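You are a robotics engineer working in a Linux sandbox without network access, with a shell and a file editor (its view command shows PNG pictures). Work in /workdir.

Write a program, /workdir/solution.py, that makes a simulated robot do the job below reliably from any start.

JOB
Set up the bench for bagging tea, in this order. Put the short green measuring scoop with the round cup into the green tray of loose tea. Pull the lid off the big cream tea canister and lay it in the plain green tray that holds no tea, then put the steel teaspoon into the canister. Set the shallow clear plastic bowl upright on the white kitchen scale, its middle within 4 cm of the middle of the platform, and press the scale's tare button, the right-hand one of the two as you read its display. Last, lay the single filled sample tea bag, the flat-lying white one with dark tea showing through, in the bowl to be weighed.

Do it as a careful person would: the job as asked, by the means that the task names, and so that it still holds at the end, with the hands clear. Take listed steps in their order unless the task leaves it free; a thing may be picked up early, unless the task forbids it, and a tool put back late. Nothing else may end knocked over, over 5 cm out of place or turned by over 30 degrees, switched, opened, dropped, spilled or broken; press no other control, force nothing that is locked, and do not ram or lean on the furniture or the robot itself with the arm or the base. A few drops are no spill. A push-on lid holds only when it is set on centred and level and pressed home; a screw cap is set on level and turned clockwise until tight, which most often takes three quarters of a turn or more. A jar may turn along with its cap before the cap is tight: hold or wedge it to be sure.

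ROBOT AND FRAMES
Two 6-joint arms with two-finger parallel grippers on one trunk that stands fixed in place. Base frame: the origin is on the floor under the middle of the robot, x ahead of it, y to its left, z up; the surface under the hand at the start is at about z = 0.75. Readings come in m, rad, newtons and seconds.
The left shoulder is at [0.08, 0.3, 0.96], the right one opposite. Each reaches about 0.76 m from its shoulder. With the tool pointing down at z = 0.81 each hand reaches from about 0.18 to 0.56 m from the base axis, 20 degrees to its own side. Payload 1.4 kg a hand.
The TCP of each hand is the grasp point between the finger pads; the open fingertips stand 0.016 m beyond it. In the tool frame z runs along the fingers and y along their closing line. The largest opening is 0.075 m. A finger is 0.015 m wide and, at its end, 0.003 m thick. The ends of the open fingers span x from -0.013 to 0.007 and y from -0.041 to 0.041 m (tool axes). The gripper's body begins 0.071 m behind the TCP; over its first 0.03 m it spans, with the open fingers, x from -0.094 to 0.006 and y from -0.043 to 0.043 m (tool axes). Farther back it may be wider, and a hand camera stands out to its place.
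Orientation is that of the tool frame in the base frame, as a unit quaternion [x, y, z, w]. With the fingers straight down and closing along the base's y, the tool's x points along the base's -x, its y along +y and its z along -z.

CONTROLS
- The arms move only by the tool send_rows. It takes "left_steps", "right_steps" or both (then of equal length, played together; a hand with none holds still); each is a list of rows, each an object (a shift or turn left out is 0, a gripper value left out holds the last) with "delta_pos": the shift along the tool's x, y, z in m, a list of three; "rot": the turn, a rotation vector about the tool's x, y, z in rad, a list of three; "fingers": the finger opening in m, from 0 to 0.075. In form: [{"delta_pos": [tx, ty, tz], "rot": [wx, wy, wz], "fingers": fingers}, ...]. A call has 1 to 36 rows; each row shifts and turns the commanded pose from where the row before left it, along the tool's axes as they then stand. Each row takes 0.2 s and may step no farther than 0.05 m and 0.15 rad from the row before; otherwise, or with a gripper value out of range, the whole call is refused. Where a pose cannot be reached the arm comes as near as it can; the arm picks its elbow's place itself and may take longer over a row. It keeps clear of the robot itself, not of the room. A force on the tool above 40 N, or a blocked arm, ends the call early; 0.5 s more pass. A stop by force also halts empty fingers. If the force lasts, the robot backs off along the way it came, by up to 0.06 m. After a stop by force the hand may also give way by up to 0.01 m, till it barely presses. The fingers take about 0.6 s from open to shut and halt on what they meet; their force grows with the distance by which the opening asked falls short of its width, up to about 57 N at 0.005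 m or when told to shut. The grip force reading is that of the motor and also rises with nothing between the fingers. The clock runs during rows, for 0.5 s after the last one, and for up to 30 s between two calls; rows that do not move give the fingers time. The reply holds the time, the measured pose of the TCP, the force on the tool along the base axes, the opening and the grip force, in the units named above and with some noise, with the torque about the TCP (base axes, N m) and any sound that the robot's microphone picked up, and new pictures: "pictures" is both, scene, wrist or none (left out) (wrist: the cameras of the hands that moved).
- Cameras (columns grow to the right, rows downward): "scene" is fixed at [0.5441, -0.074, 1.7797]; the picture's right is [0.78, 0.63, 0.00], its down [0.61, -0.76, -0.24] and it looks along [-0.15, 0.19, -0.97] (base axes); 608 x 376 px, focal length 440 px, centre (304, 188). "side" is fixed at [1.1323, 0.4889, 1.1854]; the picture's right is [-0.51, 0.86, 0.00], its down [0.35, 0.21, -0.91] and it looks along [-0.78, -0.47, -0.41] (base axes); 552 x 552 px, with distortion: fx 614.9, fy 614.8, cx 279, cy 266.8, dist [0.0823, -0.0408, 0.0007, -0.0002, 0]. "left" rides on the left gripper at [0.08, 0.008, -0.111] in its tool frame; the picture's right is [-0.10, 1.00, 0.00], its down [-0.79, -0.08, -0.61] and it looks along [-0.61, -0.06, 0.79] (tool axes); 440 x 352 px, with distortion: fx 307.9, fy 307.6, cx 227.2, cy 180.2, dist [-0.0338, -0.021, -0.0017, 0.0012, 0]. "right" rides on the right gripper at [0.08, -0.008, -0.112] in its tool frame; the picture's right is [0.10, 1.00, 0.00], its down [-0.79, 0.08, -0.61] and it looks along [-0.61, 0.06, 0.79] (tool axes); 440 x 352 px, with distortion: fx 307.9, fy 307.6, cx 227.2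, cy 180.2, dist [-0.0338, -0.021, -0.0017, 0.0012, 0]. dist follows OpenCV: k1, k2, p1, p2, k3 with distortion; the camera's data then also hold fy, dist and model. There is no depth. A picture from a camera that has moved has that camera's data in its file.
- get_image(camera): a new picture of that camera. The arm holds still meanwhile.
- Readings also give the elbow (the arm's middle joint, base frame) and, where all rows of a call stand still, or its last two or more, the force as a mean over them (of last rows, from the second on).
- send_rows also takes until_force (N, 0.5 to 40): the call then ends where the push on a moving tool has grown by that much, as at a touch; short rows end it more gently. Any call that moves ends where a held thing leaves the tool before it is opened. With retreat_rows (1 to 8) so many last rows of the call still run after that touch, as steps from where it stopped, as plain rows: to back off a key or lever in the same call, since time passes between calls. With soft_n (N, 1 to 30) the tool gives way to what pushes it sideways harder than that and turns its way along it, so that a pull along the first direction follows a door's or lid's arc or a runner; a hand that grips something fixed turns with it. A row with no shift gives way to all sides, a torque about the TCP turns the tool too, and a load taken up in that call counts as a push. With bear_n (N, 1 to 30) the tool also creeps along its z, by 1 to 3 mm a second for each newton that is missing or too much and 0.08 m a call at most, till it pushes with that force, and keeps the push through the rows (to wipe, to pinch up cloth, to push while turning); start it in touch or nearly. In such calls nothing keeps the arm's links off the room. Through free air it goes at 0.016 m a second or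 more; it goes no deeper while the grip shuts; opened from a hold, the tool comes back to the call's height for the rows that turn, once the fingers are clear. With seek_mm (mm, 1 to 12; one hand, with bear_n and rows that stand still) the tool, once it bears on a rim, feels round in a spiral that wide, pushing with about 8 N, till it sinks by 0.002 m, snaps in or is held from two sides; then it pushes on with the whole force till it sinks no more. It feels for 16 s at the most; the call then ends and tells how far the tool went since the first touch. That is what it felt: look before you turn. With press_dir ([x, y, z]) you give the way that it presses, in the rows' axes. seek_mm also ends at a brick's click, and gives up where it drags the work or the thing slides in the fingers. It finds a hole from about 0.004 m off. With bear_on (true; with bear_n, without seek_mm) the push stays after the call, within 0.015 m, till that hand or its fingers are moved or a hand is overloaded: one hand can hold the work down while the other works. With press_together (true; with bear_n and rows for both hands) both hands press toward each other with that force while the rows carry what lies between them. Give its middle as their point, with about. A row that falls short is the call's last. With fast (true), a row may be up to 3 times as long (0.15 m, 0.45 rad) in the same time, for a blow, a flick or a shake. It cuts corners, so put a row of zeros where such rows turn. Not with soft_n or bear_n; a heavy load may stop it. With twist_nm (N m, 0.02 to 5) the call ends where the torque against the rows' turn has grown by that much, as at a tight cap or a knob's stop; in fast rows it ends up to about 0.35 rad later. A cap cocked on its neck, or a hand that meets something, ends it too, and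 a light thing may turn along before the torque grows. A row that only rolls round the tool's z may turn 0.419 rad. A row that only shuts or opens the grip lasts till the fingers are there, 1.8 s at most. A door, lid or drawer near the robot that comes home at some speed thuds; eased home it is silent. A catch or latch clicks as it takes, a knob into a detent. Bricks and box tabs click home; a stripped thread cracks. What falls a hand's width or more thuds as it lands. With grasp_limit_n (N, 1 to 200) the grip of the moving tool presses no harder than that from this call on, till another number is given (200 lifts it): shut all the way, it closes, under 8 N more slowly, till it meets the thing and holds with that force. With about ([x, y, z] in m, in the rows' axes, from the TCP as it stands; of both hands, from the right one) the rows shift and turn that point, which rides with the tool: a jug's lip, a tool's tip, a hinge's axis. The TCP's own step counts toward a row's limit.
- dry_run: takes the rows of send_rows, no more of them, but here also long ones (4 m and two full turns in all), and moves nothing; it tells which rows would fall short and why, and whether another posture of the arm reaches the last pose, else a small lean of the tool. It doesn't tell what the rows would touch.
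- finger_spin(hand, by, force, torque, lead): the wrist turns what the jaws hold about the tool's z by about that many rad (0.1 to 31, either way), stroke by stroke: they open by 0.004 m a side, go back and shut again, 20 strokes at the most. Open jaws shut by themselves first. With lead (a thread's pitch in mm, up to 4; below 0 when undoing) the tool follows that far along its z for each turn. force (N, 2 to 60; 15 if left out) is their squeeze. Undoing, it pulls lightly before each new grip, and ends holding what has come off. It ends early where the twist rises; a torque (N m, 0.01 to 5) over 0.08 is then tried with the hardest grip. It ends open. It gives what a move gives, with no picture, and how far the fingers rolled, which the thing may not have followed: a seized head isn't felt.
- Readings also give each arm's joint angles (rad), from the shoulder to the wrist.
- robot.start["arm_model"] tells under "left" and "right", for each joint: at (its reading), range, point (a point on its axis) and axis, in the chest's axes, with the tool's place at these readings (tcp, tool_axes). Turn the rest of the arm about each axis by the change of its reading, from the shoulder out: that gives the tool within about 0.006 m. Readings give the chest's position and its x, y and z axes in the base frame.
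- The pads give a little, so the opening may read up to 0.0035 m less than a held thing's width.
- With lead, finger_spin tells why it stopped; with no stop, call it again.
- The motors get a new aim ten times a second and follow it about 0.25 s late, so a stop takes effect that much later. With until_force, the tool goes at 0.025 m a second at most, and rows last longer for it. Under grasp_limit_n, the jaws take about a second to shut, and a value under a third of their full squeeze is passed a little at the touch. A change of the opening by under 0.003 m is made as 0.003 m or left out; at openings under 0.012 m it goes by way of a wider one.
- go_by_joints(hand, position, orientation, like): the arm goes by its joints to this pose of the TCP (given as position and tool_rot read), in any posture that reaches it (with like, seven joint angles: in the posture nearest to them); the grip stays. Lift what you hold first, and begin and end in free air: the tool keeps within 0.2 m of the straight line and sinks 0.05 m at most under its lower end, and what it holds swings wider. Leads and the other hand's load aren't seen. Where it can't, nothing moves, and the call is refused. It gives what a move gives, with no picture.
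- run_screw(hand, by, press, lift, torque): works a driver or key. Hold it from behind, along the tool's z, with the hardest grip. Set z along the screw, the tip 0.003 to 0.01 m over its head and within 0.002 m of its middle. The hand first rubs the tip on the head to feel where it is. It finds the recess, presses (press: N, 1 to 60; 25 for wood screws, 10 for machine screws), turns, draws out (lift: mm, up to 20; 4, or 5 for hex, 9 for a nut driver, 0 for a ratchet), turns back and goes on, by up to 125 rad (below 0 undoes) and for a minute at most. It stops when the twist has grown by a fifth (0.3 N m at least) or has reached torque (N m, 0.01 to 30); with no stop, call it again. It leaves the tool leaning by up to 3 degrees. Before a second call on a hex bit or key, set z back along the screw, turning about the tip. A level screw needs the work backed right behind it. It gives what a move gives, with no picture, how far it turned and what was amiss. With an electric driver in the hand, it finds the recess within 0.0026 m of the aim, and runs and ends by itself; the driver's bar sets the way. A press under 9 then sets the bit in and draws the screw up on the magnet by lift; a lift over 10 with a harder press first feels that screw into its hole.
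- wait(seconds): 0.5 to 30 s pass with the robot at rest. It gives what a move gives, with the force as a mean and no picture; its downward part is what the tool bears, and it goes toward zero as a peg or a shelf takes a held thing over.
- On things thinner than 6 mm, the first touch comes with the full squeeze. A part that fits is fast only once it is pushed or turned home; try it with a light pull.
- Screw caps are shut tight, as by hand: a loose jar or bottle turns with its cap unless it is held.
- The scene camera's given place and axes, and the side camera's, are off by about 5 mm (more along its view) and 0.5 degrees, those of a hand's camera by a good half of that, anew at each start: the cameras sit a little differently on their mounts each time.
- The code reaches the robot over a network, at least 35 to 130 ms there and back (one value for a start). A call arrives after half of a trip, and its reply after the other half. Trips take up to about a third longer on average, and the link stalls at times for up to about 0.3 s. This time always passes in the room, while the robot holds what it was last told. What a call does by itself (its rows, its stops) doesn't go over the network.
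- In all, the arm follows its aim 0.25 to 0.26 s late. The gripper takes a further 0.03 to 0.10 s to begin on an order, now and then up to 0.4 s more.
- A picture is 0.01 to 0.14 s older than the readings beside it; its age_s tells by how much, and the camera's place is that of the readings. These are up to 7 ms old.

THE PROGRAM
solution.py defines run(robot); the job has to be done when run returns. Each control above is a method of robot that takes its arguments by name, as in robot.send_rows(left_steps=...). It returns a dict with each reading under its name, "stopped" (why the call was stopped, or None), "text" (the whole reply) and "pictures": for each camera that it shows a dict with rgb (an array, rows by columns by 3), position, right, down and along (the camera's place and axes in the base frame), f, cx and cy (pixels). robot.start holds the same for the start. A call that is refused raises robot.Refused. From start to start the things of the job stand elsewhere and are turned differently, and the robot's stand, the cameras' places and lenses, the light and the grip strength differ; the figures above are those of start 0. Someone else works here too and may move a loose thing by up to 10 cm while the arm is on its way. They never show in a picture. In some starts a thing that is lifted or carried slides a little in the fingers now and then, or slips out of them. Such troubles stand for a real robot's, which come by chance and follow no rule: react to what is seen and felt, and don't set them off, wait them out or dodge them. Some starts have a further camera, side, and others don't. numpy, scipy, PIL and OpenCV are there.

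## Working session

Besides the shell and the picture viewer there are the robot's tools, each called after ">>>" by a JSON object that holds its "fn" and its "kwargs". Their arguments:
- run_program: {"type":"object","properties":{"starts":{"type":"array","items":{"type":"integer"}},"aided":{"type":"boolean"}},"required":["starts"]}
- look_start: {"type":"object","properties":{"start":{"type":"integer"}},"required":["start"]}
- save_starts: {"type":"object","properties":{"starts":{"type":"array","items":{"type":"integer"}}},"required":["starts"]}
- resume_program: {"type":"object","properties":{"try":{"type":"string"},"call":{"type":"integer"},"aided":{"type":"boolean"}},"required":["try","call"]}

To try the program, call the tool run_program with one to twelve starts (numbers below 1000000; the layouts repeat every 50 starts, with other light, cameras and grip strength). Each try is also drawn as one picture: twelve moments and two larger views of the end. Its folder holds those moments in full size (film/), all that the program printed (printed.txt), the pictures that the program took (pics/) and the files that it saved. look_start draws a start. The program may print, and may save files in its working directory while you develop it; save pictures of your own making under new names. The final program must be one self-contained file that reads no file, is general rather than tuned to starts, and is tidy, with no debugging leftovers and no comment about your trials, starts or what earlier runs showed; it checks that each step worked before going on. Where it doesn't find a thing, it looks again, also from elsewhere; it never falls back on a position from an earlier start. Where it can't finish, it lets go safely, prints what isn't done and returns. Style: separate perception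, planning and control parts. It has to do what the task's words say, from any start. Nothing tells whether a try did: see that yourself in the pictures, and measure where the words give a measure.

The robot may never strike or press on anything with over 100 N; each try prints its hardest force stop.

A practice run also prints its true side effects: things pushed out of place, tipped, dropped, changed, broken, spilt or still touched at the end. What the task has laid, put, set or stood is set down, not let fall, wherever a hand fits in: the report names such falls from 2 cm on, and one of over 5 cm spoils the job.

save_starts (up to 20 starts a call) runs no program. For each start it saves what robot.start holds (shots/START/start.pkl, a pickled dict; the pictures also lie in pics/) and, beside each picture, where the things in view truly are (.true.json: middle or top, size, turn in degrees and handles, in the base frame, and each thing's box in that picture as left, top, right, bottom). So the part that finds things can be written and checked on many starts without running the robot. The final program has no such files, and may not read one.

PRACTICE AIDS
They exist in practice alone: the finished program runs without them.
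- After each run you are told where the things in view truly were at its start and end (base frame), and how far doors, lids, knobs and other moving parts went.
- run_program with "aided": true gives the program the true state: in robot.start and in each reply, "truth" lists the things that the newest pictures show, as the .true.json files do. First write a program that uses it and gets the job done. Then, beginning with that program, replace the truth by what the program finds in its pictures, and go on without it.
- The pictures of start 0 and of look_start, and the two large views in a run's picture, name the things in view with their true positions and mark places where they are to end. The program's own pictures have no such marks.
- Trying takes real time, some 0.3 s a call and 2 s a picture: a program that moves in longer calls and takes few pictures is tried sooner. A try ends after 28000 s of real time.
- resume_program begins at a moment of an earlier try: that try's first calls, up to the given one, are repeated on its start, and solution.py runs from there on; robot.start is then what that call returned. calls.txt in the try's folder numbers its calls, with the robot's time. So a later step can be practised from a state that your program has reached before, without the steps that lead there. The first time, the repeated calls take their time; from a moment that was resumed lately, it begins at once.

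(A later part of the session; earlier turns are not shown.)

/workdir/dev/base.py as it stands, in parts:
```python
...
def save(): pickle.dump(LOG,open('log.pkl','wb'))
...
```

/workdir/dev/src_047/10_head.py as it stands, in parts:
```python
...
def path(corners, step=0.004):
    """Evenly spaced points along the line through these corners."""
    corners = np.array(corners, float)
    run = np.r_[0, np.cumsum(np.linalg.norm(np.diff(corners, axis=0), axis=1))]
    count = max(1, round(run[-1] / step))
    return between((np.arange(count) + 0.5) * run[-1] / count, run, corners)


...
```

```bash
cd /workdir && python3 - <<'EOF'
import glob,os
from PIL import Image,ImageDraw
ds=sorted(glob.glob('/workdir/runs/049_*'))
W=Image.new('RGB',(3*560,4*350))
for i,d in enumerate(ds):
    m=Image.open(sorted(glob.glob(d+'/film/*.png'))[-1]).convert('RGB').resize((560,350),Image.LANCZOS)
    ImageDraw.Draw(m).text((4,4),os.path.basename(d),fill=(255,255,0)); W.paste(m,((i%3)*560,(i//3)*350))
W.save('/tmp/ends.png')
EOF
ls runs/049_start46; grep -n "" runs/049_start41/calls.txt | sed -n '100,135p' | cut -c1-120; ls runs/049_start46/pics | tail -24 | grep png; tail -40 runs/049_start46/calls.txt | cut -c1-100
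```

```text
calls.txt
film
film.png
pics
printed.txt
solution.py
100:100 123.4 s send_rows
101:101 124.2 s send_rows
102:102 124.9 s send_rows
103:103 125.7 s send_rows
104:104 126.4 s send_rows
105:105 128.0 s send_rows
106:106 128.7 s send_rows
107:107 130.1 s send_rows
108:108 131.0 s send_rows
109:109 132.4 s send_rows
110:110 134.4 s send_rows
111:111 135.2 s send_rows
112:112 140.1 s send_rows
113:113 140.8 s send_rows
114:114 140.9 s get_image
115:115 141.7 s send_rows
116:116 143.0 s send_rows
117:117 143.9 s send_rows
118:118 145.0 s send_rows
119:119 145.8 s send_rows
120:120 146.5 s send_rows
121:121 147.3 s send_rows
122:122 148.0 s send_rows
123:123 149.0 s send_rows
124:124 150.4 s send_rows
125:125 152.0 s send_rows
126:126 152.9 s send_rows
127:127 153.9 s send_rows
128:128 157.7 s send_rows
129:129 160.2 s send_rows
130:130 160.9 s send_rows
131:131 161.7 s send_rows
132:132 164.1 s send_rows
133:133 164.1 s get_image
134:134 166.8 s send_rows
135:135 167.6 s send_rows
231_right.png
245_right.png
247_right.png
249_scene.png
251_right.png
253_right.png
257_right.png
275_scene.png
294_right.png
296_scene.png
298_right.png
300_right.png
231 277.4 s send_rows
232 278.2 s send_rows
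233 279.0 s send_rows
234 279.8 s send_rows
235 280.6 s send_rows
236 281.4 s send_rows
237 282.2 s send_rows
238 283.4 s send_rows
239 284.2 s send_rows
240 285.6 s send_rows
241 286.6 s send_rows
242 287.8 s send_rows
243 290.4 s send_rows
244 291.2 s send_rows
245 291.3 s get_image
246 292.1 s send_rows
247 293.2 s send_rows
248 294.0 s send_rows
249 294.8 s send_rows
250 296.0 s send_rows
251 296.8 s send_rows
252 297.6 s send_rows
253 298.4 s send_rows
254 304.0 s send_rows
255 304.8 s send_rows
256 305.6 s send_rows
257 306.6 s send_rows
258 307.6 s send_rows
259 309.1 s send_rows
260 310.9 s send_rows
261 311.8 s send_rows
262 314.2 s send_rows
263 315.1 s send_rows
264 317.3 s send_rows
265 317.4 s get_image
266 319.7 s send_rows
267 320.5 s send_rows
268 322.9 s send_rows
269 323.7 s send_rows
270 326.0 s send_rows
```

View /tmp/ends.png

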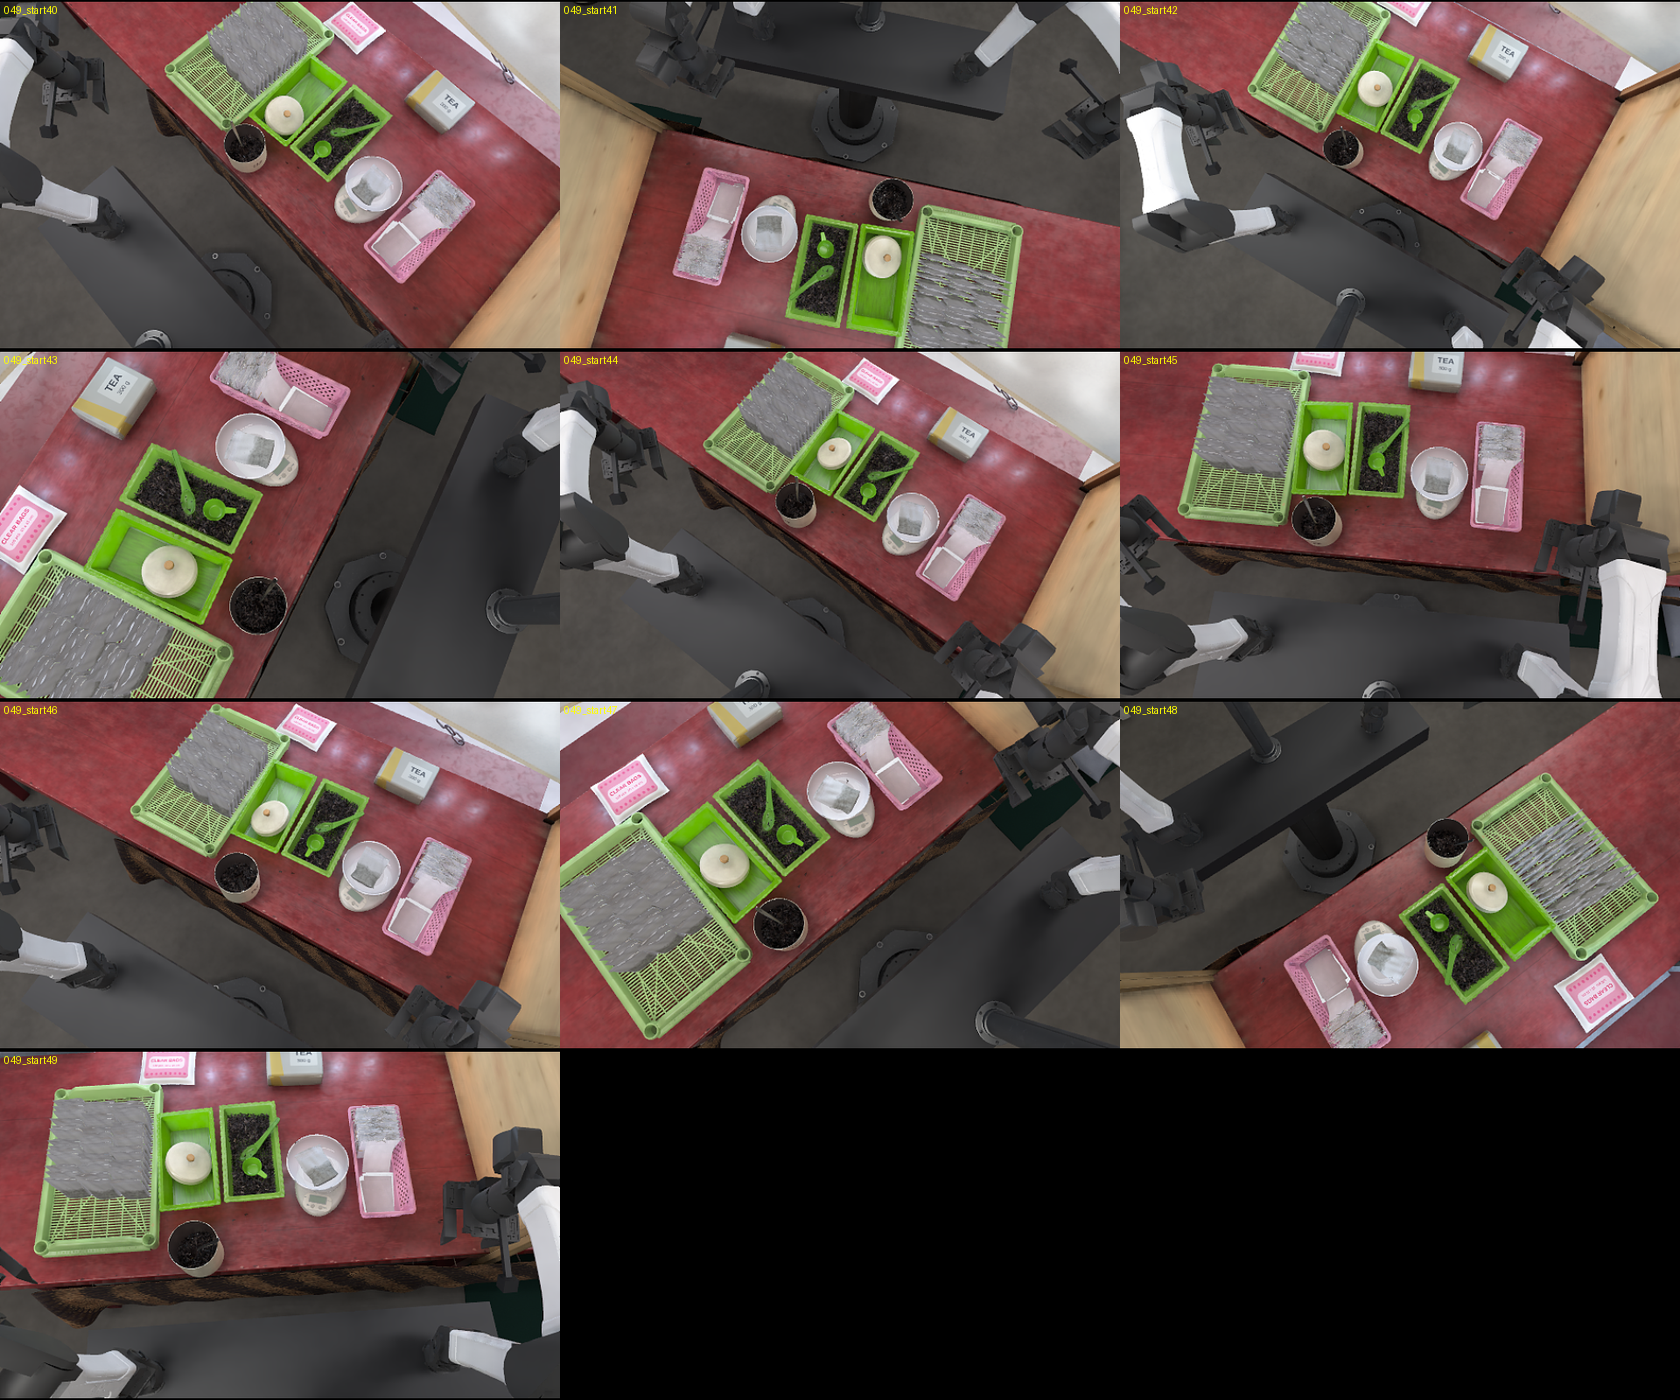

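View /workdir/runs/049_start41/film.png

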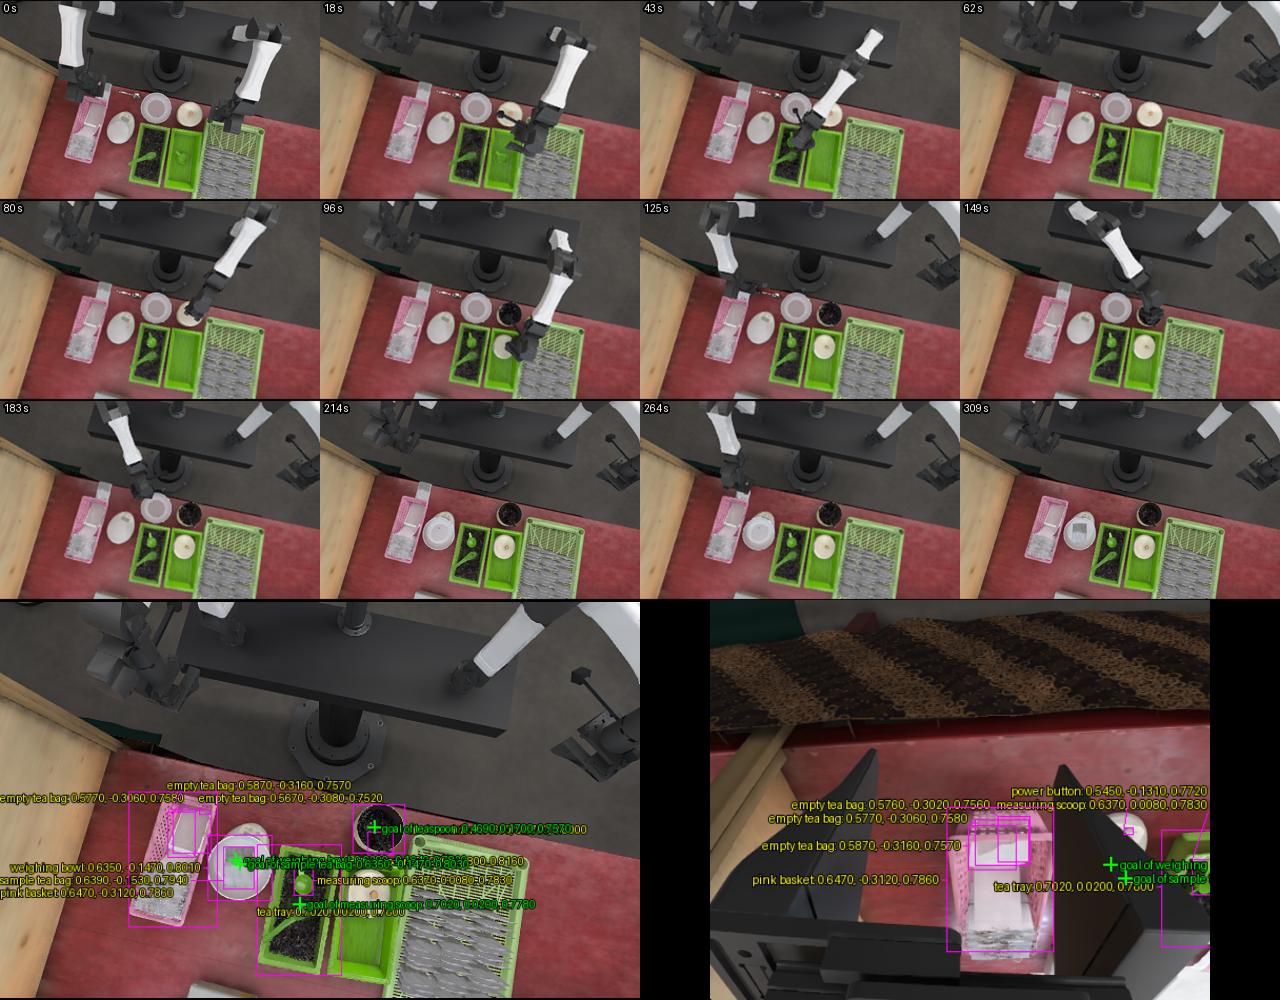

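```bash
cd /workdir && cat runs/049_start41/printed.txt; ls runs/049_start41/film runs/049_start46/film; for s in 43 40 47; do tail -26 runs/049_start$s/calls.txt | awk '{printf "%s:%s ", $1, $2}'; echo; done;  tail -26 runs/041_start152/calls.txt | awk '{printf "%s:%s ", $1, $2}'; echo; grep -E "bag" runs/041_start152/out.txt | tail -12 | cut -c1-200; head -3 runs/049_start46/calls.txt
```

```text
Trouble: the left arm was stopped: stopped in row 1 (left hand): the held thing left the tool; the commanded pose is now the measured one.
The bench is set up.
runs/049_start41/film:
00_0s.png
01_18s.png
02_43s.png
03_62s.png
04_80s.png
05_96s.png
06_125s.png
07_149s.png
08_183s.png
09_214s.png
10_264s.png
11_309s.png

runs/049_start46/film:
00_0s.png
01_20s.png
02_40s.png
03_67s.png
04_84s.png
05_105s.png
06_130s.png
07_158s.png
08_183s.png
09_229s.png
10_277s.png
11_326s.png
242:277.6 243:278.6 244:279.5 245:280.3 246:281.4 247:282.2 248:283.0 249:283.8 250:284.8 251:290.4 252:291.3 253:292.7 254:293.5 255:294.9 256:296.4 257:297.5 258:298.4 259:299.8 260:300.6 261:302.6 262:302.6 263:305.1 264:305.9 265:307.4 266:308.2 267:310.2 
241:296.8 242:297.6 243:298.5 244:299.3 245:300.2 246:301.1 247:302.0 248:302.9 249:303.7 250:304.8 251:305.6 252:306.6 253:307.5 254:309.1 255:310.8 256:311.9 257:312.9 258:315.3 259:316.2 260:318.5 261:318.6 262:321.1 263:322.0 264:324.6 265:325.4 266:327.8 
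232:280.2 233:280.3 234:281.1 235:282.1 236:283.3 237:284.1 238:284.9 239:285.7 240:286.7 241:292.3 242:293.3 243:294.3 244:295.1 245:296.5 246:298.1 247:299.1 248:299.9 249:302.3 250:303.1 251:305.4 252:305.5 253:307.9 254:308.7 255:310.5 256:311.3 257:313.6 
242:291.2 243:291.3 244:291.5 245:292.4 246:293.4 247:294.6 248:295.5 249:296.3 250:297.2 251:298.0 252:299.1 253:299.9 254:300.9 255:301.9 256:303.6 257:305.2 258:306.3 259:308.8 260:309.6 261:312.0 262:312.1 263:314.8 264:315.6 265:318.1 266:318.9 267:321.2 
[5|6s]    see#0 S bag q1.00 [ 443 -233  750] yaw0
[221|269s]    see#37 r bag q1.20 [ 438 -249  749] yaw2 tw [ 0.2 -0.1  0.1]
[221|269s] hold bag right [ 413 -250  764] pit30 lat3 roll6 rm0.76
[225|273s]    conf#38 r bag q0.98 [ 439 -251  745] yaw3 tw [ 0.1  0.  -0. ]
[235|282s]   at bag err [6 2 3] deg [ 0.3 -1.2 -0.2] lead [-9 -1 -5] f [2.  0.  0.3] open 75.0 0.0 
[236|283s]   shut bag err [7 3 3] deg [ 0.7 -1.6 -0. ] lead [-10  -2  -5] f [1.1 0.1 1.7] open 38.1 0.9 
[239|286s]   lifted bag err [0 0 0] deg [0. 0. 0.] lead [2 0 5] f [ 1.  -0.2 -1.5] open 38.1 0.6 
[239|286s] release bag right [611 -91 804] pit39 lat16 roll18 rm0.55
[243|291s]   over bag err [ 2  0 59] deg [ 0.6 -0.5  0.6] lead [-2  0 -9] f [5.9 3.1 1.6] open 38.0 0.3 
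[250|297s]   down bag err [0 0 4] deg [-0.1 -0.4 -0.3] lead [ -4   0 -10] f [ 1.6 -0.8  1.9] open 38.0 0.0 
[257|305s]   left bag err [ 1 -2 61] deg [-0.1 -0.4 -0.5] lead [ 1  3 13] f [ 8.7  4.1 -1.5] open 74.9 0.0 
[260|310s]    JUDGE bag 0.666 413
1 1.2 s send_rows
2 2.0 s send_rows
3 4.2 s send_rows
```

```bash
cd /workdir && cp solution.py dev/final_049.py && ls -t dev/*.py | head -20; for f in $(grep -l -i "bag" dev/x_*.py); do echo "### $f"; cat $f | cut -c1-260; done | head -90; grep -l "let fall" runs/*/printed.txt 2>/dev/null | head
```

```text
dev/final_049.py
dev/final_048.py
dev/x_roll.py
dev/x_cycle2.py
dev/x_cycle.py
dev/final_038.py
dev/harness.py
dev/inj_drop.py
dev/inj_bowl.py
dev/x_spoon.py
dev/inj_slip.py
dev/p2.py
dev/p1.py
dev/truth.py
dev/e5.py
dev/e4.py
dev/e3.py
dev/base.py
dev/e2.py
dev/e1.py
### dev/x_cycle.py

# ---- experiment: the spoon is taken and put back again and again ----
def do(self):
    b=self.bench; b.survey('tea tray','plain tray','canister','spoon','bowl','scale','basket','bag')
    can=b.things['canister']; _obs=b.obstacles; b.obstacles=lambda *a:[replace(t,kind='open canister') if t.kind=='canister' else t for t in _obs(*a)]; rests=lambda: spoon_rests(can); h=HANDLING['spoon']
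    def st(arm):
        r=arm.robot.get_image(camera=arm.side); t=TRUTH['teaspoon']; return '%.1f/%.0f/%d/%d'%(1000*arm.opening,arm.reply[arm.side+'_gripper_force'],t.get('tilt',0),1000*(t['centre'][2]-arm.place[2]))
    arm=self.choose_arm('spoon',rests); b.inspect(arm,'scale'); b.inspect(arm,'bowl')
    for n in range(14):
        try:
            b.locate('spoon')
            self.take(arm,'spoon',rests); place,axes=arm.place,arm.axes; out=[st(arm)]
            try:
                arm.rise(0.03); out.append(st(arm))
                arm.reach(place+0.1*UP,axes,0.008,2,0.028); out.append(st(arm))
                arm.lower(place,axes,0.003)
            except Interrupted as e: out.append('STOP '+st(arm))
            self.let_go(arm,h.opening)
            dprint('TRIAL',arm.side,*out)
        except Interrupted as e:
            dprint('TRIAL',arm.side,e); self.recover(); arm.kinematics.shunned.clear()
        if TRUTH['teaspoon']['centre'][2]<0.7: break
Job.do=do
def verdict(spy): pass
### dev/x_cycle2.py

# ---- experiment: the spoon is lifted again and again with different squeezes ----
def do(self):
    b=self.bench; b.survey('tea tray','plain tray','canister','spoon','bowl','scale','basket','bag')
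    can=b.things['canister']; _obs=b.obstacles; b.obstacles=lambda *a:[replace(t,kind='open canister') if t.kind=='canister' else t for t in _obs(*a)]; rests=lambda: spoon_rests(can); h=HANDLING['spoon']
    arm=self.choose_arm('spoon',rests); b.inspect(arm,'scale'); b.inspect(arm,'bowl')
    forces=[8,30,200]; n=0
    while n<42:
        try:
            b.locate('spoon'); h.squeeze=forces[n%3]
            self.take(arm,'spoon',rests); place,axes=arm.place,arm.axes; aim=arm.aim_place.copy(),arm.aim_axes.copy(); load=arm.load
            for k in range(7):
                F=forces[n%3]; n+=1
                if k: arm.load=load; arm.grip(0.0,F)
                w=arm.opening; g=arm.reply[arm.side+'_gripper_force']
                try:
                    arm.follow([place+0.02*UP],[arm.read_axes],0.007)
                    arm.follow([place+0.05*UP,place+0.02*UP],[arm.aim_axes]*2,0.008)
                    arm.follow([aim[0]],[aim[1]],0.006)
                    ok=arm.opening>0.001
                except Interrupted: ok=False
                dprint('TRIAL',F,'%.1f'%(1000*w),'%.0f'%g,'ok' if ok else 'SLIP %.0f'%(1000*(arm.place[2]-place[2])))
                if not ok or w<0.004: break
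                arm.load=None; arm.grip(0.02)
            self.let_go(arm,h.opening)
        except Interrupted as e:
            dprint('TROUBLE',arm.side,e); n+=1; self.recover(); arm.kinematics.shunned.clear()
        arm.robot.get_image(camera='scene')
        if TRUTH['teaspoon']['centre'][2]<0.7: break
Job.do=do
def verdict(spy): pass
### dev/x_roll.py

# ---- experiment: ways to shut the fingers on the spoon ----
def do(self):
    b=self.bench; b.survey('tea tray','plain tray','canister','spoon','bowl','scale','basket','bag')
    can=b.things['canister']; _obs=b.obstacles; b.obstacles=lambda *a:[replace(t,kind='open canister') if t.kind=='canister' else t for t in _obs(*a)]; rests=lambda: spoon_rests(can); h=HANDLING['spoon']
    arm=self.choose_arm('spoon',rests); b.inspect(arm,'scale'); b.inspect(arm,'bowl')
    home=np.array(TRUTH['teaspoon']['centre'])+[0.006,0,0]; n=0; hold=None
    T=lambda: TRUTH['teaspoon']
    while n<36:
        try:
            if hold is None:
                b.locate('spoon'); b.inspect(arm,'spoon'); hold=self.plan(arm,'spoon',rests)[1]
                place,axes=hold.pose(b.things['spoon']); note('hold','spoon',arm,place,axes)
                arm.travel(place+h.hover*UP,axes,b.obstacles(),place[2],h.opening)
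            place,axes=hold.pose(b.things['spoon'])
            arm.reach(place+h.hover*UP,axes,0.003,2)
            if not b.confirm(arm,b.things['spoon']): raise Interrupted('lost')
            place,axes=hold.pose(b.things['spoon']); t0=T().get('tilt',0); c0=np.array(T()['centre'])
            v=VARIANTS[n%len(VARIANTS)]; n+=1
            arm.lower(place,axes,0.012,0.011,0.002+0.7*h.opening*abs(axes[2,1])*(v!='light'))
            p0=arm.place.copy(); t1=T().get('tilt',0)
            if v=='two': arm.grip(0.013)
            if v=='slow': arm.grip(0.013); arm.grip(0.0,5)
            arm.grip(0.0,30); arm.stay(); arm.robot.get_image(camera=arm.side)
            w=arm.opening; c=np.array(T()['centre'])
            dprint('TRIAL',v,'%.1f'%(1000*w),'t%d>%d'%(t0,T().get('tilt',0)),'d%d'%(1000*level_distance(c,c0)),'ROLL'*(w<0.004))
            aim=arm.aim_place.copy(); back=(home-c)*[1,1,0]+[0.025*(w<0.004),0,0]
            if np.linalg.norm(back)>0.006:
                arm.follow([aim+0.022*UP,aim+0.022*UP+back,aim+back+0.012*(w<0.004)*UP],[arm.aim_axes]*3,0.008)
                b.things['spoon']=b.things['spoon'].shifted(back+(c-c0)*[1,1,0])
            arm.grip(h.opening); arm.follow([arm.aim_place+0.03*UP],[arm.aim_axes],0.01)
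            if w<0.004: hold=None; arm.rise(0.06)
```

```bash
cd /workdir && md5sum solution.py dev/final_049.py && wc -l solution.py && python -m py_compile solution.py && echo compiled && grep -nE "open\(|pickle|truth|np\.load|imread|imwrite|TODO|debug" solution.py | head -20
```

```text
9d505764f81c6c38d95f58923e090084  solution.py
9d505764f81c6c38d95f58923e090084  dev/final_049.py
1789 solution.py
compiled
```

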